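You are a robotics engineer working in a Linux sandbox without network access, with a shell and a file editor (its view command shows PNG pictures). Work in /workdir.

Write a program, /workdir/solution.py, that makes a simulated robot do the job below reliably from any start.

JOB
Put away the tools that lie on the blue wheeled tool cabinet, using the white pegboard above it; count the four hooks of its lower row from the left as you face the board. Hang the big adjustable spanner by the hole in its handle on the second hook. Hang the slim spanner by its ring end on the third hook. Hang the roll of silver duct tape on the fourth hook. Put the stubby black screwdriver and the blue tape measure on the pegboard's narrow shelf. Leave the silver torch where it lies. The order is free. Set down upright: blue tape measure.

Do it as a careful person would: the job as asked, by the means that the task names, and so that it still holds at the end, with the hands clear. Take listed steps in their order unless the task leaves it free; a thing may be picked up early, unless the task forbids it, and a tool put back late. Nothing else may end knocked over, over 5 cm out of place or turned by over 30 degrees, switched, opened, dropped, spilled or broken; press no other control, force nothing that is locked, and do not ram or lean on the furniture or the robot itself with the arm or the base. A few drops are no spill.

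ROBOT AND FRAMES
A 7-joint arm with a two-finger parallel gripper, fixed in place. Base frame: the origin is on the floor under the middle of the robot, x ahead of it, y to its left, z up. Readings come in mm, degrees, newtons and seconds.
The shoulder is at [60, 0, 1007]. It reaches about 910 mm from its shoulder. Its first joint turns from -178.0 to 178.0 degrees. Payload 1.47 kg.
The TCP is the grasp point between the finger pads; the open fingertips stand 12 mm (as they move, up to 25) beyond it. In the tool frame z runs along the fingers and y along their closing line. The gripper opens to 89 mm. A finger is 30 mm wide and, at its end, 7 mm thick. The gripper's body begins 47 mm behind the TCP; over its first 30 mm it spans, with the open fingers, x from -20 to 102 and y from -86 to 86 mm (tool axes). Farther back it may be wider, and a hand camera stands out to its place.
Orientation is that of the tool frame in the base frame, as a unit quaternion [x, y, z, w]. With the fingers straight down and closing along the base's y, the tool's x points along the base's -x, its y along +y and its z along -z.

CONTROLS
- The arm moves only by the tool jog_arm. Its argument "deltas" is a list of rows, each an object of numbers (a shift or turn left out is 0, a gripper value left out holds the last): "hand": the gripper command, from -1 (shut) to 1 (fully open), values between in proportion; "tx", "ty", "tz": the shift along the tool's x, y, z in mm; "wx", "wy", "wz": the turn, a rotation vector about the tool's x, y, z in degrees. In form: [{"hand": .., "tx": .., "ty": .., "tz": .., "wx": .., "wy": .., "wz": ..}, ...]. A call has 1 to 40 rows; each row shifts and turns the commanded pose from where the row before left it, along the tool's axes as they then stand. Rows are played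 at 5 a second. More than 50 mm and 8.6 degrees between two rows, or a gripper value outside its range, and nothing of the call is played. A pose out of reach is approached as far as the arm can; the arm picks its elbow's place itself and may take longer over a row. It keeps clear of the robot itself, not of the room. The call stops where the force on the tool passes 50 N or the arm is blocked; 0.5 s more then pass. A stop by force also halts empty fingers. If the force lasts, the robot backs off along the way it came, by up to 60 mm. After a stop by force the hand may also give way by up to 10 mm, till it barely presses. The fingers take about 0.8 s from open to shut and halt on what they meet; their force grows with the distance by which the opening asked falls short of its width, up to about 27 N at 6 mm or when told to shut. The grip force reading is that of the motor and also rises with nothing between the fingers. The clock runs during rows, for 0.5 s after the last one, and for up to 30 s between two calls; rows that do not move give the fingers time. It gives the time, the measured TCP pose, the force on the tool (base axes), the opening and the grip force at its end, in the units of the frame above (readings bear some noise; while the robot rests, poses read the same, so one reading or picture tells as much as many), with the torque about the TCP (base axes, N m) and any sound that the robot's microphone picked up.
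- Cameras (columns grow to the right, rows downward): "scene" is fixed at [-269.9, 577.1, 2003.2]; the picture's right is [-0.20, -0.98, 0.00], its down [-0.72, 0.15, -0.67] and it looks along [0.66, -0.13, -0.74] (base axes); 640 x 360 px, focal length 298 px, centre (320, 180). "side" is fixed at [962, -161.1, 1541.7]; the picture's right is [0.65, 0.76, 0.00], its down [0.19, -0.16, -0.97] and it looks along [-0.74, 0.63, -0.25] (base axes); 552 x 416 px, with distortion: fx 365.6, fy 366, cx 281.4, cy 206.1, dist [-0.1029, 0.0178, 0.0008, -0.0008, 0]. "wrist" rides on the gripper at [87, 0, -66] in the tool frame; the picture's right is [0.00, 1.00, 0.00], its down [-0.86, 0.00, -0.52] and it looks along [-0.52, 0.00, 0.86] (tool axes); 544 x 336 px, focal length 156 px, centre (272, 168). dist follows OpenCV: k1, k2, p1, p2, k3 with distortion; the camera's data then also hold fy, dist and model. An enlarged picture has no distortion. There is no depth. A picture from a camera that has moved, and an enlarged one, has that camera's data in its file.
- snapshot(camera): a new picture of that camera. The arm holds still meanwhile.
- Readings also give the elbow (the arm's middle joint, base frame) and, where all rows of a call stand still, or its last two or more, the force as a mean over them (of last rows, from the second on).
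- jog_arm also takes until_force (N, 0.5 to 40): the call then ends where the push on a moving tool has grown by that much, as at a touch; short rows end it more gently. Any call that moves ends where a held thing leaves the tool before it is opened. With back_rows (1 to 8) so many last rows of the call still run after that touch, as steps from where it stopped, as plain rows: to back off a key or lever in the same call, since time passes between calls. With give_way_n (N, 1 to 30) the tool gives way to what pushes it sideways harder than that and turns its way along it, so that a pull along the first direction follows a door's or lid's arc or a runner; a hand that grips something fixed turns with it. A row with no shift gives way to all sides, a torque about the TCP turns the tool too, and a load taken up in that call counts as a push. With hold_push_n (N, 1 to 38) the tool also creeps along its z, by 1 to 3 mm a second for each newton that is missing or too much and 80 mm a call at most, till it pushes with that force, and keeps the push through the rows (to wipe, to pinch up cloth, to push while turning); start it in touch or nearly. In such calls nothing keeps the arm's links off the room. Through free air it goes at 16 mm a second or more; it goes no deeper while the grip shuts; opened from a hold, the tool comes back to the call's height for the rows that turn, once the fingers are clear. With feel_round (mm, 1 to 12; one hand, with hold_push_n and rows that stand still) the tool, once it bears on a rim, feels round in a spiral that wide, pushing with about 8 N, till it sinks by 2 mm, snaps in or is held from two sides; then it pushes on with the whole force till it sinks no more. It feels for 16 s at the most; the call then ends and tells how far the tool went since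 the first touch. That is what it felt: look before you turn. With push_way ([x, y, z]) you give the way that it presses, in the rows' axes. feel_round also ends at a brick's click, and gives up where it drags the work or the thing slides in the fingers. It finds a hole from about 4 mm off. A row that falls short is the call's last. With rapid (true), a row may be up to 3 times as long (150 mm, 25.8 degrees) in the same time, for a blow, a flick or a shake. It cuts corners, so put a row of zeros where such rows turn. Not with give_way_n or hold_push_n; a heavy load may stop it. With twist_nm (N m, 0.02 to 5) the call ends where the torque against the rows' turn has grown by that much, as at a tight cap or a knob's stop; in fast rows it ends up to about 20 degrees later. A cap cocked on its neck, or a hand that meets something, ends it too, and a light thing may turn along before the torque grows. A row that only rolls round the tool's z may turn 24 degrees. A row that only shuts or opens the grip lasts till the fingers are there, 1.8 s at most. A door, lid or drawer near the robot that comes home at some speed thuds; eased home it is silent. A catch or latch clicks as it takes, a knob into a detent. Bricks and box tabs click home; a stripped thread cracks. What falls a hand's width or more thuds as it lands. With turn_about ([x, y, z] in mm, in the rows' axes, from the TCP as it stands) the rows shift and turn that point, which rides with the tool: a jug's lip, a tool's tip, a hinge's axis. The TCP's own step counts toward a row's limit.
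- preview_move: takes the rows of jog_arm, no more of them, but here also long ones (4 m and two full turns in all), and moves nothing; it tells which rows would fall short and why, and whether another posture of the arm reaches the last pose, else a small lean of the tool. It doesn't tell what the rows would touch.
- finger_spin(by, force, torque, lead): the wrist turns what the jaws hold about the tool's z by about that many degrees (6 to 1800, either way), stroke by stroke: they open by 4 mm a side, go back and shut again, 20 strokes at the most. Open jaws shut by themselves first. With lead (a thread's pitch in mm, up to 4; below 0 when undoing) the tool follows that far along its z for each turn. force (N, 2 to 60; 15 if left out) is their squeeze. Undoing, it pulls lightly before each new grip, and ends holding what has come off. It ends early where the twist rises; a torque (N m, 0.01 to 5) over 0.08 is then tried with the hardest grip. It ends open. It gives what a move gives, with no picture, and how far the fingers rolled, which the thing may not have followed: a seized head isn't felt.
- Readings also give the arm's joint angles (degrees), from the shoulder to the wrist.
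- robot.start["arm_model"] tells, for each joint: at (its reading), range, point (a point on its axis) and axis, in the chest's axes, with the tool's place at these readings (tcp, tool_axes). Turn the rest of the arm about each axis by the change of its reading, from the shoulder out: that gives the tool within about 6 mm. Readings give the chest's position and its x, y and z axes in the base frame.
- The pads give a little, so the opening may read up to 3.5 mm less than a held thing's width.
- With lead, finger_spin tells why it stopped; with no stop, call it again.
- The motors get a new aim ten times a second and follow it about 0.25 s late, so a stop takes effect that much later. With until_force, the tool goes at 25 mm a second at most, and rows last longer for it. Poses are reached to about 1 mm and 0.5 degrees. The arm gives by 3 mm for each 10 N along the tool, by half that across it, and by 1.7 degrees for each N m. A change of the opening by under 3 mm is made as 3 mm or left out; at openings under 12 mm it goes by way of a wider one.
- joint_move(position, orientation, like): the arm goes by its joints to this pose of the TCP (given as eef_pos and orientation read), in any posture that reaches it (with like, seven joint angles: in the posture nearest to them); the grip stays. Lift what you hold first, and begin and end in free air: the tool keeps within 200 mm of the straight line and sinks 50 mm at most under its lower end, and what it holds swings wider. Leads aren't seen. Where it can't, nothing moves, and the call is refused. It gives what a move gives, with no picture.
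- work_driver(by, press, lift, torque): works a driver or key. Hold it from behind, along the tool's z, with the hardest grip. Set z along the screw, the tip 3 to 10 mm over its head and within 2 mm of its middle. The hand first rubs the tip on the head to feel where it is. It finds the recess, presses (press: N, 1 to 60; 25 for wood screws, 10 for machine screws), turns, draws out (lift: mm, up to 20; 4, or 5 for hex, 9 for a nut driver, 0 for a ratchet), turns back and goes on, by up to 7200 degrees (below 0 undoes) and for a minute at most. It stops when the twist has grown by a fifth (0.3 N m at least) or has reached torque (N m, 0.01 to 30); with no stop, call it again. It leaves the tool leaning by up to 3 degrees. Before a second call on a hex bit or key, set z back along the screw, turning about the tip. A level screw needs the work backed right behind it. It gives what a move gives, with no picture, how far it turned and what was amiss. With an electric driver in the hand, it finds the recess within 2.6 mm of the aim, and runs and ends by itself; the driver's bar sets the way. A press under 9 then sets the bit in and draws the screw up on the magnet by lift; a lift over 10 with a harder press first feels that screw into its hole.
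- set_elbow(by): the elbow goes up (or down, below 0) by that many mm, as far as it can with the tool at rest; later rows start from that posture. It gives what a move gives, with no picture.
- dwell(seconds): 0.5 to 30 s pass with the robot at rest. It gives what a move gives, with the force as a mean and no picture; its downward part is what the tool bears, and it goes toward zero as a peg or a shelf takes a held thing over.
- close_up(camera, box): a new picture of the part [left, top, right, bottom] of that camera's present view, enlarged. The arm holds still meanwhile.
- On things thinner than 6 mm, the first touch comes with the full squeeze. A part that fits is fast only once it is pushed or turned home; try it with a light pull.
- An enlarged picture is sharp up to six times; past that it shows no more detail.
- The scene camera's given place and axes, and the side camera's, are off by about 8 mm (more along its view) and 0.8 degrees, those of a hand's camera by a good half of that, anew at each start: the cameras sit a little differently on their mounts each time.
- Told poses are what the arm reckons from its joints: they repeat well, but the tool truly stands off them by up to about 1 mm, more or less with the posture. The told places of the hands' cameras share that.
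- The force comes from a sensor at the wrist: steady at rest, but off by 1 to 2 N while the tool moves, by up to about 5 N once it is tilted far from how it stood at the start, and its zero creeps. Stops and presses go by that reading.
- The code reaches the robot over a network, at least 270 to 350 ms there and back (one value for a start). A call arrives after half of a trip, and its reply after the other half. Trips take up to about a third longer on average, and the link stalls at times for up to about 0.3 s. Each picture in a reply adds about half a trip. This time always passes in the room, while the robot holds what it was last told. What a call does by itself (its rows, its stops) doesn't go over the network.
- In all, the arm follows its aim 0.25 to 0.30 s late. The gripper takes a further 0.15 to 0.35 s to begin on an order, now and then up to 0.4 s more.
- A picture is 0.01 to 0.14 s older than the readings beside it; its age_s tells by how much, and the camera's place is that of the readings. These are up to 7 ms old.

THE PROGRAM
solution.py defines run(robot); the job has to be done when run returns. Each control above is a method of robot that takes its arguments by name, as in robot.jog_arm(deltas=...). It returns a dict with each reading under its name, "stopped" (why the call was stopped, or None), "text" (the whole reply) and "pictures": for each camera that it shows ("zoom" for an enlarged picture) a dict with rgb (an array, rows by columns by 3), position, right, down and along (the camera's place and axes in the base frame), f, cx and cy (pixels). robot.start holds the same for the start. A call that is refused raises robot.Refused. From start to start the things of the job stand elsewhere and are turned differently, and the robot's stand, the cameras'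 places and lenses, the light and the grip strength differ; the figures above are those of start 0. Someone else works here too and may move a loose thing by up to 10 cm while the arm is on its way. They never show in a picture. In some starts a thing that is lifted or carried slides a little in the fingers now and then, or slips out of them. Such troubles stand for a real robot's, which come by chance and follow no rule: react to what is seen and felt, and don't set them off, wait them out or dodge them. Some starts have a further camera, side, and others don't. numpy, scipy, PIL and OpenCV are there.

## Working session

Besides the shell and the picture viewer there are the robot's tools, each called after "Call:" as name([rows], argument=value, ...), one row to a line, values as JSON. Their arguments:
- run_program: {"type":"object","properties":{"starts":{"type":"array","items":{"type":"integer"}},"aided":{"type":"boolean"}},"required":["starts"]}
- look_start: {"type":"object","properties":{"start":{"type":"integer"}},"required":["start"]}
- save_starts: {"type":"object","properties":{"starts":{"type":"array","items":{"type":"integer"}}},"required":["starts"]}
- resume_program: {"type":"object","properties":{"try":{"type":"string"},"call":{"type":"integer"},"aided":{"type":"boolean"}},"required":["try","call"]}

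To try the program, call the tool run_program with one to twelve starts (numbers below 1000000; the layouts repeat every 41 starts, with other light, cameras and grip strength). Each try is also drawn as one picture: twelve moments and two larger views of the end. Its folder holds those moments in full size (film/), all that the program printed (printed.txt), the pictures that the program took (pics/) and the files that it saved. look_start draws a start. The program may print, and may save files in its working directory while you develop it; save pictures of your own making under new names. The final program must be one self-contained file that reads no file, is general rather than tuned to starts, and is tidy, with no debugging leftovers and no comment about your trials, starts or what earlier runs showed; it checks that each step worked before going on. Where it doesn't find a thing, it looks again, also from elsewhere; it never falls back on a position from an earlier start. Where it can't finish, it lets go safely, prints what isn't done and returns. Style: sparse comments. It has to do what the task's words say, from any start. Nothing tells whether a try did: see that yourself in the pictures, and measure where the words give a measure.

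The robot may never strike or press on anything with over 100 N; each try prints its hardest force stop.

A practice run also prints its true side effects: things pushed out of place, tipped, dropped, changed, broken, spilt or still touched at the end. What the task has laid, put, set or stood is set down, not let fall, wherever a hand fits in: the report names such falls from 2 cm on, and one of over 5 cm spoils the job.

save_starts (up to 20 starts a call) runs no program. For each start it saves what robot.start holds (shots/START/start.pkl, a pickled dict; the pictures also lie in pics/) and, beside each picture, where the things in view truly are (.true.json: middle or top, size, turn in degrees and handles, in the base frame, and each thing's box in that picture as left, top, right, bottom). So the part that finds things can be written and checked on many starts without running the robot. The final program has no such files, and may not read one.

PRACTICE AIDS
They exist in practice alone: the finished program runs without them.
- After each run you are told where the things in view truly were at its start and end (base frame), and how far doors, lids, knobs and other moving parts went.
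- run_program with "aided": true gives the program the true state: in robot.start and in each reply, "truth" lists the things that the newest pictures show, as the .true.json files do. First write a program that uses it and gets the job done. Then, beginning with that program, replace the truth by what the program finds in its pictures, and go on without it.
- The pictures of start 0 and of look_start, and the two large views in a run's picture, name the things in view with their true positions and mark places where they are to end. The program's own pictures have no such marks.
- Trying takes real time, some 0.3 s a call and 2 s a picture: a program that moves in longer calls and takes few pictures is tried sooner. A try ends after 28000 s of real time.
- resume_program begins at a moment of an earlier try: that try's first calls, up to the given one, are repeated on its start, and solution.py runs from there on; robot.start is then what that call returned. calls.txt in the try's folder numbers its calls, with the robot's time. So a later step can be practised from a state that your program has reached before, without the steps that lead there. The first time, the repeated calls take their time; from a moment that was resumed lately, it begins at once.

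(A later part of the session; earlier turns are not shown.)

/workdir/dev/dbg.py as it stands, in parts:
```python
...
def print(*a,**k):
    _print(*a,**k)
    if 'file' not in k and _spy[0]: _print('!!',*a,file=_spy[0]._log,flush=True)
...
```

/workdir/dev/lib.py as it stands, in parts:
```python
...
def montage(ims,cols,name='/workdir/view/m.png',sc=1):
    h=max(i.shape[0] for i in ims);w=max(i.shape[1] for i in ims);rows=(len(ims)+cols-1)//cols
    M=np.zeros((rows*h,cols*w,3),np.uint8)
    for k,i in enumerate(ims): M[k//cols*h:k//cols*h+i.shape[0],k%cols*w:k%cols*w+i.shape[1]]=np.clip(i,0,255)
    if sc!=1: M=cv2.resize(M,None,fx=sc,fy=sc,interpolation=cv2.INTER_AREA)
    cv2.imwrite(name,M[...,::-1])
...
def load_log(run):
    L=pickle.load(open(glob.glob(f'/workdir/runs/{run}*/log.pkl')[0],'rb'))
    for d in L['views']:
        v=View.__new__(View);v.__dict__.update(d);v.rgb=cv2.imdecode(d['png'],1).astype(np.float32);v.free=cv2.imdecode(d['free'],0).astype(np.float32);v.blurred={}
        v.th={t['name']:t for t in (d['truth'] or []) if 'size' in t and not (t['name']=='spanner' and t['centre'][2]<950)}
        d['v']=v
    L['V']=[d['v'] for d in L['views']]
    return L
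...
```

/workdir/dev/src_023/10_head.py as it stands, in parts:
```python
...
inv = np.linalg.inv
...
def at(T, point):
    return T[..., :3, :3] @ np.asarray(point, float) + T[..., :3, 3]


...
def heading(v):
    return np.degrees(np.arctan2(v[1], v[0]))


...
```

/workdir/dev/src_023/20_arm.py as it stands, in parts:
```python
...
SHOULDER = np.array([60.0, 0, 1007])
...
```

```bash
cd /workdir/dev; cat src/70_job.py; cat build.sh; cat spy.py; cat fits.py; cat mkresume.py
```

```text
# ---------------------------------------------------------------- the job

MOST_TRIES = 20


class Job(Scout):
    def __init__(self, robot):
        super().__init__(robot)
        self.tools = [t for kind in (Screwdriver, TapeMeasure, DuctTape, Spanner) for t in self.things if isinstance(t, kind)]
        self.hold = None
        self.way_out = []

    def hands(self, path):
        return [T @ self.hold for T in path]

    def held_pose(self):
        return self.arm.pose @ inv(self.hold)

    def set_hold(self, thing, pose):
        self.hold = inv(pose) @ self.arm.pose
        self.arm.load, self.arm.held_width = carried(inv(self.hold), thing.balls), self.arm.width

    def back_out(self):
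        way, self.way_out = self.way_out, []
        if way:
            self.arm.jog(way, step=5, until_force=20)

    def pick(self, thing, plan):
        arm, grip = self.arm, plan.grip
        self.keep_clear()
        arm.set_width(grip.opening)
        arm.travel(*plan.postures)
        self.confirm(thing)
        if thing.tries % 2:
            self.confirm_neighbours(thing)
        hand = thing.pose @ grip.pose
        if sweep([stand_off(hand), hand], hand_balls(grip.opening), self.blocks(thing)[1:]) < 0:
            raise Trouble("there is no room for the fingers")
        self.way_out = [stand_off(hand)]
        if arm.jog([stand_off(hand), hand], until_force=6):
            raise Moved("the hand met something on its way down")
        seen = refit(thing.edges, thing.pose, without([self.close_look(thing)], self.others(thing)),
                     (9, 9, 0, 0, 0, 9), True, frame(at(thing.pose, thing.middle)), 0.25)
        off = untwist(inv(seen.pose @ grip.pose) @ arm.pose)
        if seen.score < 0.15 < seen.sight or np.linalg.norm(off[:3]) > 6:
            raise Moved("it is not between the fingers")
        arm.set_width(0)
        if abs(arm.width - grip.width) > 6:
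            arm.set_width(grip.opening)
            raise Moved("the fingers did not close on it as they should")
        thing.pose = arm.pose @ inv(grip.pose @ twist(off * (1, 0, 1, 0, 1, 0)))
        if isinstance(thing, Spanner):
            seen = self.sight(thing, self.eyes.look(padded(moved(thing.pose, thing.telltale), 24)), 1.5)
            thing.pose = seen.pose if seen.score > 0.5 else thing.pose
        self.set_hold(thing, thing.pose)
        thing.pose, self.way_out = None, lifting(arm.pose)[1:]
        arm.jog(lifting(arm.pose))
        self.way_out = []

    def check_hold(self, thing):
        """Look how the thing sits in the fingers now; returns how far it has slid or turned."""
        arm, start, exact = self.arm, self.arm.pose, isinstance(thing, Spanner)
        sags = frame(np.outer(thing.sags, start[2, 1] * start[:3, 1] - Z))
        for aside in (0, 60, -60) if exact else (0,):
            if aside:
                arm.jog([frame(aside * X) @ start], step=20)
            pose = self.held_pose()
            view = self.eyes.look(padded(moved(pose, thing.telltale), 28), not isinstance(thing, ShelfThing))
            seen = refit(thing.edges, pose, [view], thing.give, exact, arm.pose, 0.05 if exact else 0.23, sags)
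            slid = max(apart(pose, seen.pose))
            if seen.score > 0.65 if exact else seen.score > 0.42 and slid > 6:
                self.set_hold(thing, seen.pose)
                return slid
        return 0

    def present(self, thing, goals, planned=None):
        """Bring the held thing to where a goal's path begins, and give that path."""
        arm = self.arm
        for _ in range(4):
            held = thing, self.hold, arm.width, arm.joints
            path = planned and self.best_goal(*held, [(planned, 0)], 400)
            _, planned, postures = path if path and path[1] else self.best_goal(*held, goals)
            if planned is None:
                raise Regrip("it cannot go there as it is held")
            self.keep_clear()
            arm.travel(*postures)
            if self.check_hold(thing) < 5:
                return planned
        raise Regrip("it keeps sliding in the fingers")

    def lower(self, depth):
        """Go down gently till the held thing bears on something."""
        if not self.arm.feel(self.arm.shifted(-depth * Z), 3, 1):
            raise Trouble("nothing takes its weight")

    def let_go(self, thing, pose, placed):
        arm = self.arm
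        thing.pose, thing.placed, arm.load = pose, placed, None
        arm.set_width(arm.width + LET_GO)
        self.way_out = [arm.pose @ frame((0, 0, -70)) if placed else stand_off(arm.pose)]
        self.back_out()

    def carry_in(self, path):
        """Take the held thing along a path to just over its end; a touch near a station shifts the rest."""
        arm, aside = self.arm, np.eye(4)
        self.way_out = [arm.pose]
        for hand in self.hands(path[1:-1]):
            if arm.feel(aside @ hand, 5):
                short = (arm.pose - hand)[:3, 3] * (1, 1, 0)
                aside = frame(short + 2 * unit(short))
                if np.linalg.norm(short) > 12 or arm.feel(aside @ hand, 5):
                    raise Trouble("it met something on the way to its place")
            self.way_out.insert(0, aside @ hand)
        arm.feel(frame((0, 0, 10)) @ aside @ path[-1] @ self.hold, 4, 4)

    def seat(self, thing, height):
        """Lower a thing onto the shelf. If it bears early, it has sunk in the fingers or stands on the lip."""
        arm = self.arm
        self.lower(26)
        if self.held_pose()[2, 3] > height + 9:
            arm.jog([arm.shifted(3 * Z)])
            if arm.feel(arm.shifted(14 * Y), 3, 1):
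                arm.jog([arm.shifted(-3 * Y)])
            self.lower(40)
        if self.held_pose()[2, 3] > height + 9 + max(thing.sags):
            raise Trouble("it comes to rest too high")

    def shelve(self, thing, goals, planned):
        path = self.present(thing, goals, planned)
        self.carry_in(path)
        self.seat(thing, path[-1][2, 3])
        self.let_go(thing, settled(self.held_pose(), frame(path[-1][:3, 3])), True)

    def hang_roll(self, thing, goals, planned):
        path = self.present(thing, goals, planned)
        self.carry_in(path)
        self.lower(26)
        if self.held_pose()[2, 3] > path[-1][2, 3] + 15:
            raise Trouble("it comes to rest too high")
        self.let_go(thing, self.held_pose(), True)

    def set_down(self, thing, planned=None):
        """Put the held thing on the mat."""
        path = self.present(thing, self.mat_goals(thing), planned)
        self.carry_in(path)
        self.lower(26)
        self.let_go(thing, settled(self.held_pose(), path[-1]), False)

    def thread(self, thing, path):
        """Lower a spanner's hole over the hook's tip, and feel that it has caught; gives the force in free air."""
        arm = self.arm
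        over, through = self.hands(path[1:3])
        self.way_out = [frame((0, -70, -30)) @ over]
        if arm.jog([frame((0, -25, -5)) @ over], step=20) or arm.feel(over, 4) or arm.jog([over]):
            raise Trouble("it did not get over the hook")
        self.way_out.insert(0, over)
        free = arm.rest()
        if arm.feel(through, 3, 2):
            if apart(arm.pose, through)[0] > 9:
                raise Trouble("the hook's tip missed the hole")
            rub = unit(arm.force - free)
            through = frame(2 * (rub - rub @ TIP_WAY * TIP_WAY)) @ through
            self.hold = inv(path[2]) @ through
            arm.feel(through, 5, 1)
        self.way_out.insert(0, through)
        if not arm.feel(arm.shifted(path[2][:3, 0] * (thing.play + 4)), 2.5, 1):
            raise Trouble("the hook does not hold it")
        arm.jog([through])
        return free

    def ease_along(self, path, free):
        """Follow a path on the hook, giving way where it binds; the last few degrees may be left to the spanner."""
        arm, relief = self.arm, np.zeros(3)
        for T in [T for a, b in zip(path, path[1:]) for T in between(a, b, 4, 9)]:
            for _ in range(4):
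                stop = arm.jog([frame(relief) @ T @ self.hold], step=2, angle=2.5, keep=35, until_force=6)
                if stop in (CRAMPED, SHORT) and T[2, 0] < -0.9:
                    return
                push = arm.force - free
                if np.linalg.norm(push) > 3:
                    relief += unit(push) * min(0.12 * np.linalg.norm(push), 1)
                if not stop:
                    break
            else:
                raise Trouble("it binds on the hook")
            self.way_out.insert(0, arm.pose)

    def hang_spanner(self, thing, goals, planned):
        path = self.present(thing, goals, planned)
        free = self.thread(thing, path)
        self.ease_along(path[2:], free)
        self.lower(thing.play + 6)
        self.let_go(thing, self.held_pose(), True)

    def deliver(self, thing, planned):
        """Take the held thing to its place, by another way if one fails."""
        step = self.shelve if isinstance(thing, ShelfThing) else self.hang_spanner if isinstance(thing, Spanner) else self.hang_roll
        for attempt in range(3):
            goals = [(path, cost + 50 * attempt * rng.random()) for path, cost in thing.goals(self.hooks)]
            try:
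                return step(thing, goals, None if attempt else planned)
            except (Lost, Regrip):
                raise
            except Trouble as trouble:
                print(f"{thing.name}: {trouble}")
                self.back_out()
        raise Regrip("it needs a new grip")

    def choose(self):
        """The next move: in the usual order, unless a tool is hemmed in."""
        moves = []
        for thing in self.tools:
            if not thing.placed and thing.pose is not None and thing.tries < MOST_TRIES:
                moves.append(self.next_move(thing))
                if moves[-1].cost < (560 if isinstance(thing, ShelfThing) else 420):
                    return moves[-1]
        return min((move for move in moves if move.plan.grip), key=lambda move: move.cost, default=None)

    def put_away(self, move):
        thing = move.thing
        thing.tries += 1
        thing.balked.append(thing.pose @ move.plan.grip.pose)
        self.pick(thing, move.plan)
        thing.balked.clear()
        if move.turning:
            return self.set_down(thing, move.plan.goal)
        self.deliver(thing, move.plan.goal)
        if not self.is_in_place(thing) and not self.inspect(thing):
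            thing.placed = False
            raise Moved("it did not stay in its place")

    def lay_down(self):
        """Lower whatever is held onto the freest part of the mat, just as it is held."""
        arm = self.arm
        load, arm.load = arm.load, None
        if load is None:
            return
        self.back_out()
        spots = grid(range(-220, 221, 40), range(-300, -139, 40), [MAT])
        poses = frame(spots, arm.pose[:3, :3])
        room = np.minimum(gaps(carried(poses, arm.tool_balls(load=load)) * (1, 1, 0, 1) + (0, 0, MAT, 0), self.loose()).min(1), 40)
        down = poses[(room - 0.05 * np.linalg.norm(spots - arm.pose[:3, 3], axis=1)).argmax()]
        arm.jog([frame((0, 0, max(arm.pose[2, 3] - MAT, 130))) @ down], until_force=10)
        arm.jog([down], step=3, until_force=3)
        arm.set_width(arm.width + LET_GO)
        arm.jog([stand_off(arm.pose)], until_force=10)

    def recover(self, move, trouble):
        """Get back to an empty hand in free air, and find the things anew if they may have moved."""
        arm, thing = self.arm, move.thing
        try:
            if arm.load is not None:
                self.back_out()
                self.set_down(thing)
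        except Trouble:
            self.lay_down()
        if thing.pose is None:
            arm.set_width(move.plan.grip.opening)
            self.way_out = [arm.pose @ frame((0, 0, -70))] if self.way_out else []
        self.back_out()
        if thing.pose is None or isinstance(trouble, Moved):
            self.survey()
        if thing.pose is None and not move.turning:
            thing.pose = move.plan.goal[-1]
            thing.placed = self.inspect(thing)
            thing.pose = thing.pose if thing.placed else None

    def work(self):
        self.find_bearings()
        for _ in range(3):
            self.survey()
            while move := self.choose():
                try:
                    self.put_away(move)
                except Trouble as trouble:
                    print(f"{move.thing.name}: {trouble}")
                    self.recover(move, trouble)
            for thing in self.tools:
                thing.placed = thing.placed and self.inspect(thing)
            if all(thing.placed for thing in self.tools):
                return


def run(robot):
    job = Job(robot)
    try:
        job.work()
    except (Trouble, robot.Refused) as trouble:
        print(f"Stopped: {trouble}")
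        job.lay_down()
    left = [thing.name for thing in job.tools if not thing.placed]
    print("Not done: " + ", ".join(left) if left else "All five tools are put away.")
#!/bin/sh
cd /workdir/dev
if [ "$1" = final ]; then cat src/*.py > ../solution.py; else cat src/*.py dbg.py > ../solution.py; fi
python3 -m py_compile ../solution.py && rm -rf ../__pycache__ && wc -l ../solution.py
import sys,re
n=0;lo,hi=(int(sys.argv[2]),int(sys.argv[3])) if len(sys.argv)>3 else (0,1e9);short=len(sys.argv)==3
for l in open(sys.argv[1]+'/spy.txt'):
    if l[0].isdigit(): n=int(l.split()[0])
    if not lo<=n<=hi or 'close_up' in l or 'snapshot' in l: continue
    if short and l[0].isdigit() and l.rstrip().endswith('None []'): continue
    l=re.sub(r"'sum': \{(.*?)\}",lambda m:re.sub(r"'\w+': ","",m.group(1)),l.rstrip())
    l=l.replace("'","").replace(' None []','').replace('jog_arm ','').replace(', ',' ').replace('until_force: ','uf').replace('rows: ','r').replace('-0.0','0').replace('.0 ',' ').replace('.0]',']')
    l=re.sub(r'stopped in row (\d+): the force on the tool changed.*',r'STOP \1',l);l=re.sub(r'\[-?\d+( -?\d+){6}\] ','',l) if short else l
    print(l[:260])
exec(open('/workdir/dev/lib.py').read())
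L=load_log(sys.argv[1]);ims=[]
for a in sys.argv[3:]:
    if a[0]=='v':
        v=L['V'][int(a[1:])];im=v.rgb.astype(np.uint8).copy();lab=f"{a} {v.where[0][:5]} {v.where[1][:30]}"
    else:
        f=L['fits'][int(a)];v=L['V'][f['views'][0]]
        im=overlay(v,f['edges'],f['start'],1,False,color=(0,160,255));im=overlay(v,f['edges'],f['pose'],1,False,im=im)
        lab=f"{a} v{v.id} {f['where'][0][:5]} {f['where'][1][:26]} {f['score']:.2f}"
        if f['where'][0] in TRUE and true_centre(v,f['where'][0]) is not None:
            c=true_centre(v,f['where'][0]);off=np.r_[-np.array(TRUE[f['where'][0]][1]),0]
            print(a,f['where'][0],'true centre in fit frame',at(inv(f['pose']),c)-off,'in start frame',at(inv(f['start']),c)-off,'tilt',v.th[TRUE[f['where'][0]][0]]['tilt'])
    cv2.putText(im,lab,(3,14),0,0.5,(0,200,0),1);ims.append(im)
montage(ims,int(sys.argv[2]))
# usage: mkresume.py RUN CALL [skip]  -> debug build that restores the state of the last picture before that call
exec(open('/workdir/dev/lib.py').read())
import base64,subprocess
run,call=sys.argv[1],int(sys.argv[2]);L=load_log(run)
v=[v for v in L['V'] if v.call<=call][-1];w=[u for u in L['V'] if u.call>call]
u=w[0] if w and v.where[1].startswith('mat_views') else v
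mount=inv(v.told)@v.room@v.pose
start=pickle.load(open(f"/workdir/shots/{int(run.split('start')[1])%41}/start.pkl",'rb'))
S=dict(room=v.room,mount=mount,hooks=v.hooks,cabinet=u.cabinet,things=u.things,skip=len(sys.argv)>3,model=start['arm_model'])
subprocess.run('/workdir/dev/build.sh')
open('/workdir/solution.py','a').write(f'''
import base64
_S=pickle.loads(base64.b64decode({base64.b64encode(pickle.dumps(S))!r}))
def _bearings(self):
    self.arm.room,self.eyes.mount,self.hooks,self.cabinet=_S['room'],_S['mount'],_S['hooks'],_S['cabinet']
    for t in self.things: t.pose,t.placed=_S['things'][t.name]
    if _S['skip']:
        def once(): del self.survey
        self.survey=once
Job.find_bearings=_bearings
_run2=run
def run(robot):
    robot.start.setdefault('arm_model',_S['model'])
    if 'wrist' not in robot.start.get('pictures',{{}}): robot.start['pictures']=robot.snapshot(camera='wrist')['pictures']
    _run2(robot)
''')
print({k:(None if p is None else p[:3,3].round(),d) for k,(p,d) in u.things.items()})
```

```bash
cd /workdir/dev; cat dbg.py; cat lib.py; python3 spy.py ../runs/023_start33 s | grep -E "^(!!|# (move|search))" | cut -c1-200
```

```text
import sys,pickle,time,traceback
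LOG={'views':[],'fits':[],'notes':[]};_spy=[None];_job=[None]
def _where(n=2):
    names=[];f=sys._getframe(n);thing=''
    while f and f.f_code.co_name not in('work','run','_run'):
        if not f.f_code.co_name.startswith(('<','_')): names.append(f.f_code.co_name)
        if not thing and isinstance(f.f_locals.get('other',f.f_locals.get('thing')),Thing): thing=f.f_locals.get('other',f.f_locals.get('thing')).name
        f=f.f_back
    return thing,'<'.join(names)
def _note(*a):
    print('#',*a,file=_spy[0]._log,flush=True)
class Spy:
    def __init__(s,robot,log): s._r=robot;s.start=robot.start;s.Refused=robot.Refused;s._log=log;s._last=robot.start;s._n=0;s._truth=None
    def __getattr__(s,name):
        f=getattr(s._r,name)
        def call(**k):
            s._n+=1
            short={a:(np.round(b,1).tolist() if a in('position','like') else b) for a,b in k.items() if a not in('deltas','orientation')}
            if 'deltas' in k: short['rows']=len(k['deltas']);short['sum']={a:round(sum(r.get(a,0) for r in k['deltas']),1) for a in k['deltas'][0]}
            try: r=f(**k)
            except s.Refused as e:
                s._n-=1;print(name,short,'REFUSED',e,'from',s._last['joint angles'],file=s._log,flush=True);raise
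            s._truth=r.get('truth')
            w='<'.join(x for x in _where()[1].split('<') if x not in('jog','call','take'))
            if 'eef_pos' in r:
                s._last=r;extra=[l for l in r['text'].split('\n') if not l.startswith(('time','eef','orient','contact','wrist_t','width','finger_f','joint a','elbow','chest','mean','joints allow','truth'))]
                room=_job[0].arm.room if _job[0] else np.eye(4)
                print(s._n,'<'.join(w.split('<')[:2]),name,short,'->',r['time'],at(inv(room),r['eef_pos']).round(1).tolist(),np.round(r['joint angles']).astype(int).tolist(),'F',(room[:3,:3].T@r.get('mean force',r['contact_force'])).round(1).tolist(),'w',r['width'],r['stopped'],extra,file=s._log,flush=True)
            else: print(s._n,name,short,file=s._log,flush=True)
            return r
        return call
_look=Eyes.look
def _spied_look(self,*a,**k):
    v=_look(self,*a,**k);v.id=len(LOG['views']);j=_job[0]
    LOG['views'].append(dict(png=cv2.imencode('.png',v.rgb.astype(np.uint8))[1],free=cv2.imencode('.png',v.free.astype(np.uint8))[1],f=v.f,centre=v.centre,told=v.told,pose=v.pose,id=v.id,where=_where(),truth=_spy[0]._truth,room=self.arm.room,tool=self.arm.pose,width=self.arm.width,call=_spy[0]._n,hold=j.hold,hooks=j.hooks.copy(),cabinet=j.cabinet,things={t.name:(t.pose,t.placed) for t in j.things}))
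    return v
Eyes.look=_spied_look
_settle=settle
def settle(edges,start,views,spread,signed,*a,**k):
    r=_settle(edges,start,views,spread,signed,*a,**k);w=_where()
    LOG['fits'].append(dict(edges=edges,start=start,views=[getattr(v,'id',-1) for v in views],spread=spread,signed=signed,pose=r.pose,score=r.score,sight=r.sight,where=w))
    if 'search' not in w[1]: _note('fit',len(LOG['fits'])-1,w[0],'<'.join(w[1].split('<')[:3]),'view',getattr(views[0],'id',-1),f'score {r.score:.2f} sight {r.sight:.2f}',untwist(inv(start)@r.pose).round(1).tolist())
    return r
_search=search
def search(thing,views,cabinet):
    r=_search(thing,views,cabinet)
    if r[0].pose is not None: _note('search',thing.name,f'{r[0].score:.2f}',r[0].pose[:3,3].round(1).tolist(),round(heading(r[0].pose[:,0])),r[0].pose[2,:3].round(1).tolist())
    return r
_init=Job.__init__
def _spied_init(self,robot): _init(self,robot);_job[0]=self
Job.__init__=_spied_init
_choose=Job.choose
def _spied_choose(self):
    t0=time.time();m=_choose(self)
    if m: _note('move',m.thing.name,round(m.cost),'turning' if m.turning else '','grip z',m.plan.grip.pose[:3,2].round(2).tolist(),'w',m.plan.grip.width,m.plan.grip.opening,'goal',m.plan.goal[-1][:3,3].round().tolist(),f'{time.time()-t0:.0f}s')
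    return m
Job.choose=_spied_choose
_print=print
def print(*a,**k):
    _print(*a,**k)
    if 'file' not in k and _spy[0]: _print('!!',*a,file=_spy[0]._log,flush=True)
_run=run
def run(robot):
    _spy[0]=Spy(robot,open('spy.txt','w'));t0=time.time()
    try: _run(_spy[0])
    finally:
        pickle.dump(LOG,open('log.pkl','wb'));_note('real',round(time.time()-t0),'cpu',round(time.process_time()))
import glob,pickle,json,os,sys,time
exec(''.join(open(f).read() for f in sorted(glob.glob('/workdir/dev/src/*.py'))))
np.set_printoptions(precision=2,suppress=True,linewidth=170)
def truth_of(s):
    th={}
    for f in glob.glob(f'/workdir/shots/{s%41}/pics/*.true.json'):
        for t in json.load(open(f))['things']:
            if 'size' in t: th[t['name']]=t
    return th
def true_room(th):
    sh=th['pegboard shelf'];R=spin(2,sh['yaw']);o=np.array(sh['top'])*[1,1,0]
    if R[:,1]@o<0:R=spin(2,sh['yaw']+180)
    return frame(o+R[:,1]*48.7,R)
def load_view(d):
    v=View.__new__(View);v.__dict__.update(d);v.rgb=v.rgb.astype(np.float32);v.free=v.free.astype(np.float32);v.blurred={};v.free[max(int(v.centre[1]+BODY_SLOPE*v.f),0):]=0;return v
def montage(ims,cols,name='/workdir/view/m.png',sc=1):
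    h=max(i.shape[0] for i in ims);w=max(i.shape[1] for i in ims);rows=(len(ims)+cols-1)//cols
    M=np.zeros((rows*h,cols*w,3),np.uint8)
    for k,i in enumerate(ims): M[k//cols*h:k//cols*h+i.shape[0],k%cols*w:k%cols*w+i.shape[1]]=np.clip(i,0,255)
    if sc!=1: M=cv2.resize(M,None,fx=sc,fy=sc,interpolation=cv2.INTER_AREA)
    cv2.imwrite(name,M[...,::-1])
def datasets():
    for f in sorted(glob.glob('/workdir/runs/*/data.pkl')):
        s=int(f.split('start')[1].split('/')[0]);d=pickle.load(open(f,'rb'))
        for k in ('cal','hooks','survey','close'): d[k]=[load_view(v) for v in d.get(k,[])]
        yield s,d
TRUE={'adjustable spanner':('adjustable spanner',(-91.5,1.3)),'slim spanner':('spanner',(-77,-1)),'duct tape':('duct tape',(0,0)),'screwdriver':('stubby screwdriver',(-26,0)),'tape measure':('tape measure',(0,0)),'torch':('torch',(0,0))}
def true_pose(thing,th,room):
    nm,off=TRUE[thing.name]
    t=[v for k,v in th.items() if k==nm or (nm=='torch' and nm in k)]
    if not t: return None
    t=t[0]
    return inv(room)@frame((*t['centre'][:2],MAT+thing.height),spin(2,t['yaw']))@frame((*off,0))
def truth_of(s):
    th={}
    for f in glob.glob(f'/workdir/shots/{s%41}/pics/*.true.json'):
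        for t in json.load(open(f))['things']:
            if 'size' in t and not (t['name']=='spanner' and t['centre'][2]<950): th[t['name']]=t
    return th
class Fake:
    def __init__(s,n): s.start=pickle.load(open(f'/workdir/shots/{n}/start.pkl','rb'))

def overlay(view,edges,T,sc=2,crop=True,size=0.01,color=(255,0,0),im=None):
    if im is None: im=cv2.resize(view.rgb*(0.6+0.4*view.free[...,None]),None,fx=sc,fy=sc,interpolation=cv2.INTER_CUBIC).clip(0,255).astype(np.uint8)
    i,o,seen=outline(edges,T[None],view,size);p=(i[0]+0.5)*sc-0.5
    for q,s in zip(p,seen[0]):
        if s>0.3 and np.abs(q).max()<1e4: cv2.circle(im,(int(q[0]*8),int(q[1]*8)),9,color,-1,cv2.LINE_AA,3)
    if crop:
        lo=np.clip(p.min(0)-25,0,None).astype(int);hi=(p.max(0)+25).astype(int);im=im[lo[1]:max(hi[1],lo[1]+5),lo[0]:max(hi[0],lo[0]+5)]
    return im
def fitbox(im,w,h):
    if im.size==0: return np.zeros((h,w,3),np.uint8)
    k=min(w/im.shape[1],h/im.shape[0]);return cv2.resize(im,None,fx=k*0.999,fy=k*0.999,interpolation=cv2.INTER_AREA if k<1 else cv2.INTER_CUBIC)

def load_log(run):
    L=pickle.load(open(glob.glob(f'/workdir/runs/{run}*/log.pkl')[0],'rb'))
    for d in L['views']:
        v=View.__new__(View);v.__dict__.update(d);v.rgb=cv2.imdecode(d['png'],1).astype(np.float32);v.free=cv2.imdecode(d['free'],0).astype(np.float32);v.blurred={}
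        v.th={t['name']:t for t in (d['truth'] or []) if 'size' in t and not (t['name']=='spanner' and t['centre'][2]<950)}
        d['v']=v
    L['V']=[d['v'] for d in L['views']]
    return L
def true_centre(v,name):
    t=v.th.get(TRUE[name][0]);return None if t is None else at(inv(v.room),t['centre'])
# search adjustable spanner 0.90 [71.3 -163 964.5] -90 [0 0 1]
# search slim spanner 0.90 [0.7 -394 964] 128 [0 0 1]
# search duct tape 0.85 [-243.8 -316.1 984] 142 [0 0 1]
# search torch 0.75 [269.7 -84.2 982] 89 [0 0 1]
# search tape measure 0.65 [-40.5 -61.2 993.5] 105 [0 0 1]
# search screwdriver 0.73 [298.3 -229.2 976.5] -155 [0 0 1]
# move screwdriver 303  grip z [-0.77 0 -0.64] w 35 62 goal [16 -33 1244] 15s
!! screwdriver: it slipped out of the fingers
# search screwdriver 0.77 [270.6 -266.9 976.5] -152 [0 0 1]
# move screwdriver 271  grip z [-0.77 0 -0.64] w 35 62 goal [16 -33 1244] 12s
!! screwdriver: it slipped out of the fingers
# search screwdriver 0.77 [272.9 -264.3 976.5] -158 [0 0 1]
# move screwdriver 373  grip z [-0.64 0 -0.77] w 35 62 goal [-16 -33 1244] 17s
!! screwdriver: it slipped out of the fingers
# search screwdriver 0.68 [-83.2 -45.3 976.5] 128 [0 0 1]
# move duct tape 133  grip z [0 0 -1] w 22 48 goal [368 -56 1388] 51s
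!! duct tape: it slipped out of the fingers
# search duct tape 0.84 [-244 -318 984] 152 [0 0 1]
# move duct tape 138  grip z [0 0 -1] w 22 48 goal [368 -56 1388] 31s
# move adjustable spanner 152  grip z [-0.34 0 -0.94] w 22 44 goal [-114 -65 1421] 17s
# move slim spanner 216  grip z [-0.34 0 -0.94] w 13 35 goal [114 -54 1421] 7s
!! slim spanner: it slipped out of the fingers
# search slim spanner 0.92 [58.9 -315.3 964] 170 [0 0 1]
# move slim spanner 109  grip z [-0.34 0 -0.94] w 13 35 goal [114 -54 1421] 6s
# search screwdriver 0.64 [-83.6 -45.1 976.5] 128 [0 0 1]
# search screwdriver 0.65 [-84.2 -45.1 976.5] 128 [0 0 1]
!! Not done: screwdriver tape measure
```

```bash
cd /workdir/dev; python3 spy.py ../runs/023_start35 s | grep -E "^(!!|# (move|search))" | cut -c1-200; ls ../runs/023_start35 ../runs/023_start35/film
```

```text
# search adjustable spanner 0.89 [23.6 -182.7 964.5] -90 [0 0 1]
# search slim spanner 0.89 [-149.1 -392.1 964] 48 [0 0 1]
# search duct tape 0.75 [-251.7 -128.5 984] 94 [0 0 1]
# search torch 0.72 [222.8 -102.8 982] 89 [0 0 1]
# search tape measure 0.71 [-18.2 -47.2 993.5] 0 [0 0 1]
# search screwdriver 0.71 [114.2 -118.6 976.5] 103 [0 0 1]
# move screwdriver 275  grip z [0.77 0 -0.64] w 35 62 goal [12 -65 1244] 14s
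!! screwdriver: it slipped out of the fingers
# search screwdriver 0.72 [126.6 -289.2 976.5] -56 [0 0 1]
# move screwdriver 244  grip z [-0.64 0 -0.77] w 35 62 goal [-20 -37 1244] 8s
!! screwdriver: it slipped out of the fingers
# search screwdriver 0.73 [128.2 -288.4 976.5] -56 [0 0 1]
# move screwdriver 344  grip z [-0.64 0 -0.77] w 35 62 goal [-20 -37 1244] 45s
# move tape measure 362 turning grip z [0 0.57 -0.82] w 71 88.9 goal [121 -242 994] 31s
# move tape measure 282  grip z [-0.77 0 -0.64] w 30 60 goal [-205 -47 1262] 12s
# move duct tape 187  grip z [0.33 09 -0.94] w 22 48 goal [368 -56 1389] 4s
# move adjustable spanner 162  grip z [-0.5 0 -0.87] w 22 44 goal [-114 -65 1422] 11s
!! adjustable spanner: it slipped out of the fingers
# search adjustable spanner 0.22 [-276.7 -159.9 964.5] 131 [0 0 1]
# search adjustable spanner 0.22 [-286.8 -176.6 964.5] 117 [0 0 1]
# move slim spanner 101  grip z [-0.34 0 -0.94] w 13 35 goal [114 -54 1422] 3s
# search adjustable spanner 0.24 [-283.5 -178.3 964.5] 118 [0 0 1]
# search adjustable spanner 0.27 [-286.1 -180.8 964.5] 117 [0 0 1]
# search adjustable spanner 0.22 [-284.9 -175.9 964.5] 119 [0 0 1]
# search adjustable spanner 0.24 [-275.1 -165.3 964.5] 129 [0 0 1]
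!! Not done: adjustable spanner
../runs/023_start35:
calls.txt
film
film.png
log.pkl
pics
printed.txt
solution.py
spy.txt

../runs/023_start35/film:
00_0s.png
01_21s.png
02_74s.png
03_93s.png
04_125s.png
05_169s.png
06_216s.png
07_276s.png
08_348s.png
09_411s.png
10_515s.png
11_638s.png
```

```bash
cd /workdir/dev; cat > t_show.py <<'E'
exec(open('/workdir/dev/lib.py').read())
L=load_log(sys.argv[1])
for v in L['V']: print(v.id,v.call,v.where, {k:(np.round(at(inv(v.room),t['centre'])).tolist(),t.get('tilt')) for k,t in v.th.items() if k in sys.argv[2:]})
E
python3 t_show.py 023_start35 'adjustable spanner' | sed -n '50,110p' | cut -c1-200
```

```text
49 151 ('adjustable spanner', 'close_look<pick<put_away') {'adjustable spanner': ([21.0, -277.0, 968.0], 0)}
50 153 ('adjustable spanner', 'pick<put_away') {'adjustable spanner': ([23.0, -277.0, 968.0], 0)}
51 159 ('adjustable spanner', 'mat_views<survey<recover') {'adjustable spanner': ([-329.0, -98.0, 975.0], 6)}
52 160 ('adjustable spanner', 'mat_views<survey<recover') {'adjustable spanner': ([-329.0, -98.0, 975.0], 6)}
53 161 ('adjustable spanner', 'mat_views<survey<recover') {'adjustable spanner': ([-329.0, -98.0, 975.0], 6)}
54 163 ('adjustable spanner', 'mat_views<survey<recover') {'adjustable spanner': ([-329.0, -98.0, 975.0], 6)}
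55 164 ('adjustable spanner', 'mat_views<survey<recover') {'adjustable spanner': ([-329.0, -98.0, 975.0], 6)}
56 165 ('adjustable spanner', 'mat_views<survey<recover') {'adjustable spanner': ([-329.0, -98.0, 975.0], 6)}
57 167 ('adjustable spanner', 'mat_views<survey<recover') {'adjustable spanner': ([-329.0, -98.0, 975.0], 6)}
58 168 ('adjustable spanner', 'mat_views<survey<recover') {'adjustable spanner': ([-329.0, -98.0, 975.0], 6)}
59 169 ('adjustable spanner', 'mat_views<survey<recover') {'adjustable spanner': ([-329.0, -98.0, 975.0], 6)}
60 171 ('adjustable spanner', 'mat_views<survey<recover') {'adjustable spanner': ([-329.0, -98.0, 975.0], 6)}
61 172 ('adjustable spanner', 'mat_views<survey<recover') {'adjustable spanner': ([-329.0, -98.0, 975.0], 6)}
62 173 ('adjustable spanner', 'mat_views<survey<recover') {'adjustable spanner': ([-329.0, -98.0, 975.0], 6)}
63 175 ('adjustable spanner', 'close_look<is_in_place<inspect<recover') {'adjustable spanner': ([-329.0, -98.0, 975.0], 6)}
64 177 ('adjustable spanner', 'close_look<is_in_place<inspect<recover') {'adjustable spanner': ([-329.0, -98.0, 975.0], 6)}
65 179 ('adjustable spanner', 'close_look<is_in_place<inspect<recover') {'adjustable spanner': ([-329.0, -98.0, 975.0], 6)}
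66 184 ('slim spanner', 'close_look<confirm<pick<put_away') {'adjustable spanner': ([-329.0, -98.0, 975.0], 6)}
67 185 ('slim spanner', 'confirm_neighbours<pick<put_away') {'adjustable spanner': ([-329.0, -98.0, 975.0], 6)}
68 187 ('slim spanner', 'close_look<pick<put_away') {'adjustable spanner': ([-329.0, -98.0, 975.0], 6)}
69 189 ('slim spanner', 'pick<put_away') {'adjustable spanner': ([-329.0, -98.0, 975.0], 6)}
70 194 ('slim spanner', 'check_hold<present<hang_spanner<deliver<put_away') {'adjustable spanner': ([-329.0, -98.0, 975.0], 6)}
71 216 ('slim spanner', 'close_look<is_in_place<put_away') {'adjustable spanner': ([-329.0, -98.0, 975.0], 6)}
72 218 ('screwdriver', 'close_look<is_in_place<inspect') {'adjustable spanner': ([-329.0, -98.0, 975.0], 6)}
73 220 ('tape measure', 'close_look<is_in_place<inspect') {'adjustable spanner': ([-329.0, -98.0, 975.0], 6)}
74 223 ('duct tape', 'close_look<is_in_place<inspect') {'adjustable spanner': ([-329.0, -98.0, 975.0], 6)}
75 225 ('slim spanner', 'close_look<is_in_place<inspect') {'adjustable spanner': ([-329.0, -98.0, 975.0], 6)}
76 227 ('', 'mat_views<survey') {'adjustable spanner': ([-329.0, -98.0, 975.0], 6)}
77 228 ('', 'mat_views<survey') {'adjustable spanner': ([-329.0, -98.0, 975.0], 6)}
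78 229 ('', 'mat_views<survey') {'adjustable spanner': ([-329.0, -98.0, 975.0], 6)}
79 232 ('', 'mat_views<survey') {'adjustable spanner': ([-329.0, -98.0, 975.0], 6)}
80 233 ('', 'mat_views<survey') {'adjustable spanner': ([-329.0, -98.0, 975.0], 6)}
81 234 ('', 'mat_views<survey') {'adjustable spanner': ([-329.0, -98.0, 975.0], 6)}
82 236 ('adjustable spanner', 'mat_views<survey') {'adjustable spanner': ([-329.0, -98.0, 975.0], 6)}
83 237 ('adjustable spanner', 'mat_views<survey') {'adjustable spanner': ([-329.0, -98.0, 975.0], 6)}
84 238 ('adjustable spanner', 'mat_views<survey') {'adjustable spanner': ([-329.0, -98.0, 975.0], 6)}
85 240 ('adjustable spanner', 'mat_views<survey') {'adjustable spanner': ([-329.0, -98.0, 975.0], 6)}
86 241 ('adjustable spanner', 'mat_views<survey') {'adjustable spanner': ([-329.0, -98.0, 975.0], 6)}
87 242 ('adjustable spanner', 'mat_views<survey') {'adjustable spanner': ([-329.0, -98.0, 975.0], 6)}
88 245 ('screwdriver', 'close_look<is_in_place<inspect') {'adjustable spanner': ([-329.0, -98.0, 975.0], 6)}
89 247 ('tape measure', 'close_look<is_in_place<inspect') {'adjustable spanner': ([-329.0, -98.0, 975.0], 6)}
90 250 ('duct tape', 'close_look<is_in_place<inspect') {'adjustable spanner': ([-329.0, -98.0, 975.0], 6)}
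91 252 ('slim spanner', 'close_look<is_in_place<inspect') {'adjustable spanner': ([-329.0, -98.0, 975.0], 6)}
92 254 ('', 'mat_views<survey') {'adjustable spanner': ([-329.0, -98.0, 975.0], 6)}
93 255 ('', 'mat_views<survey') {'adjustable spanner': ([-329.0, -98.0, 975.0], 6)}
94 256 ('', 'mat_views<survey') {'adjustable spanner': ([-329.0, -98.0, 975.0], 6)}
95 258 ('', 'mat_views<survey') {'adjustable spanner': ([-329.0, -98.0, 975.0], 6)}
96 259 ('', 'mat_views<survey') {'adjustable spanner': ([-329.0, -98.0, 975.0], 6)}
97 260 ('', 'mat_views<survey') {'adjustable spanner': ([-329.0, -98.0, 975.0], 6)}
98 262 ('adjustable spanner', 'mat_views<survey') {'adjustable spanner': ([-329.0, -98.0, 975.0], 6)}
99 263 ('adjustable spanner', 'mat_views<survey') {'adjustable spanner': ([-329.0, -98.0, 975.0], 6)}
100 264 ('adjustable spanner', 'mat_views<survey') {'adjustable spanner': ([-329.0, -98.0, 975.0], 6)}
101 266 ('adjustable spanner', 'mat_views<survey') {'adjustable spanner': ([-329.0, -98.0, 975.0], 6)}
102 267 ('adjustable spanner', 'mat_views<survey') {'adjustable spanner': ([-329.0, -98.0, 975.0], 6)}
103 268 ('adjustable spanner', 'mat_views<survey') {'adjustable spanner': ([-329.0, -98.0, 975.0], 6)}
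104 270 ('screwdriver', 'close_look<is_in_place<inspect') {'adjustable spanner': ([-329.0, -98.0, 975.0], 6)}
105 272 ('tape measure', 'close_look<is_in_place<inspect') {'adjustable spanner': ([-329.0, -98.0, 975.0], 6)}
106 275 ('duct tape', 'close_look<is_in_place<inspect') {'adjustable spanner': ([-329.0, -98.0, 975.0], 6)}
107 277 ('slim spanner', 'close_look<is_in_place<inspect') {'adjustable spanner': ([-329.0, -98.0, 975.0], 6)}
```

```bash
cd /workdir/dev; python3 fits.py 023_start35 3 v49 v50 v51 v52 v53 v54 v55 v56 v58; python3 spy.py ../runs/023_start35 148 158
```

```text
# fit 77 adjustable spanner on_mat<sight<confirm view 47 score 0.83 sight 0.99 [-2.2 -0.6 0 0 0 0.4]
# fit 78 slim spanner on_mat<sight<confirm_neighbours view 48 score 0.78 sight 0.68 [0.7 0.2 0 0 0 0.5]
# fit 79 torch on_mat<sight<confirm_neighbours view 48 score 0.73 sight 0.55 [2.9 2.1 0 0 0 -2.5]
150 pick<put_away {uf6 r9 -11.7 -0.3 90.8 0.3 0 -0.1} -> 389.6 [23.9 -287 989.4] [66 -4 -47 116 162 -40 -151] F [0.1 -0.4 0.4] w 44.4
# fit 80 adjustable spanner refit<pick<put_away view 49 score 0.85 sight 0.72 [0 -0.2 0 0 0 0]
# fit 81 adjustable spanner refit<pick<put_away view 49 score 0.85 sight 0.72 [0.1 -0.2 0 0 0 0]
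152 set_width<pick {r1 -1.0} -> 392.7 [24 -286.8 989.6] [65 -4 -46 116 161 -40 -150] F [-0.1 0 0.5] w 21.6
# fit 82 adjustable spanner on_mat<sight<pick view 50 score 0.83 sight 0.56 [0 1.3 0 0 0 0.4]
154 pick<put_away {r9 12.6 -0.1 -87.2 0 0 0} -> 396.1 [24.3 -319.6 1071] [65 -14 -38 111 154 -54 -144] F [0 -0.4 -2.3] w 21.6
155 travel<present {r12 201.9 -156.2 -20.4 24.1 43.7 -12.5} -> 400.5 [-136.1 -246.3 1240.8] [57 -19 -15 113 123 -19 -122] F [-0.5 -1.1 -1.8] w 20.9
156 travel<present {r12 174.4 -182.1 44.7 38.3 7.6 5.7} -> 402.6 [-195.5 -244.6 1345.8] [87 -22 -36 102 117 -13 -122] F [-1.2 -1.3 0.8] w 0 stopped in row 6: the held thing left the tool; the commanded pose is now the measured one [heard: thud stopped in row 6
!! adjustable spanner: it slipped out of the fingers
157 set_width<recover {r1 0} -> 404.5 [-195.3 -244.5 1345.7] [86 -22 -36 102 117 -12 -122] F [-0.9 -1 0.7] w 44.4
158 travel<reach {r8 -171.2 26.8 -130.9 -39.6 -36.7 15.5} -> 407.2 [-131.6 -418.7 1243.4] [90 -12 -22 90 138 -80 -111] F [0.1 -0.8 0.6] w 44.4
```

View /workdir/view/m.png

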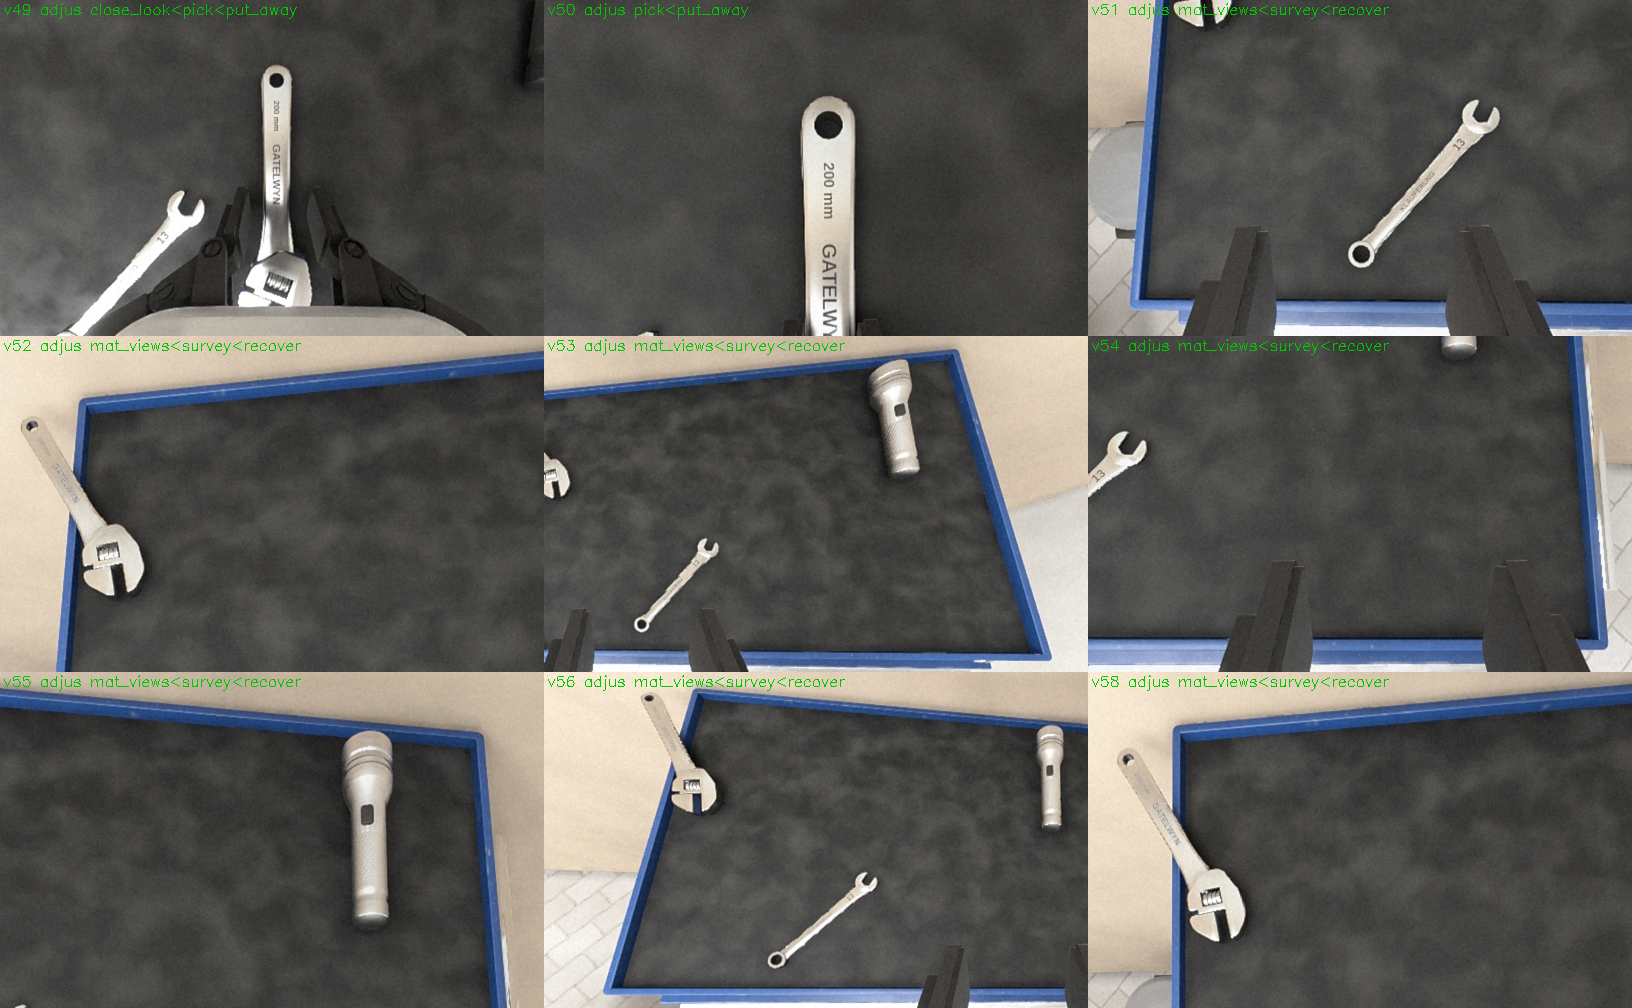

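```bash
cd /workdir/dev; python3 t_show.py 023_start33 'stubby screwdriver' 'tape measure' | grep mat_views | tail -8 | cut -c1-200; python3 - <<'E'
exec(open('/workdir/dev/lib.py').read())
L=load_log('023_start33');V=[v for v in L['V'] if v.where[1].startswith('mat_views')][-6:]
montage([v.rgb for v in V],3)
print({k:(None if p is None else (p[:3,3].round(),round(heading(p[:,0]))),d) for k,(p,d) in L['V'][-1].things.items()}, at(inv(V[0].room),SHOULDER), V[0].cabinet[:3,3])
E
```

```text
79 221 ('', 'mat_views<survey') {'stubby screwdriver': ([-98.0, -23.0, 977.0], 20), 'tape measure': ([-40.0, -59.0, 993.0], 1)}
80 222 ('', 'mat_views<survey') {'stubby screwdriver': ([-98.0, -23.0, 977.0], 20), 'tape measure': ([-40.0, -59.0, 993.0], 1)}
84 230 ('', 'mat_views<survey') {'stubby screwdriver': ([-98.0, -23.0, 977.0], 20), 'tape measure': ([-40.0, -59.0, 993.0], 1)}
85 231 ('', 'mat_views<survey') {'stubby screwdriver': ([-98.0, -23.0, 977.0], 20), 'tape measure': ([-40.0, -59.0, 993.0], 1)}
86 232 ('', 'mat_views<survey') {'stubby screwdriver': ([-98.0, -23.0, 977.0], 20), 'tape measure': ([-40.0, -59.0, 993.0], 1)}
87 234 ('', 'mat_views<survey') {'stubby screwdriver': ([-98.0, -23.0, 977.0], 20), 'tape measure': ([-40.0, -59.0, 993.0], 1)}
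88 235 ('', 'mat_views<survey') {'stubby screwdriver': ([-98.0, -23.0, 977.0], 20), 'tape measure': ([-40.0, -59.0, 993.0], 1)}
89 236 ('', 'mat_views<survey') {'stubby screwdriver': ([-98.0, -23.0, 977.0], 20), 'tape measure': ([-40.0, -59.0, 993.0], 1)}
{'adjustable spanner': ((array([-116.,  -57., 1419.]), -87), True), 'slim spanner': ((array([ 114.,  -54., 1417.]), -82), True), 'duct tape': ((array([ 369.,  -57., 1387.]), 3), True), 'torch': ((array([269., -84., 982.]), 89), False), 'tape measure': ((array([-40., -60., 993.]), 106), False), 'screwdriver': ((array([-84., -45., 976.]), 128), False)} [  90.16 -733.18 1007.  ] [  -0.88 -209.92    0.  ]
```

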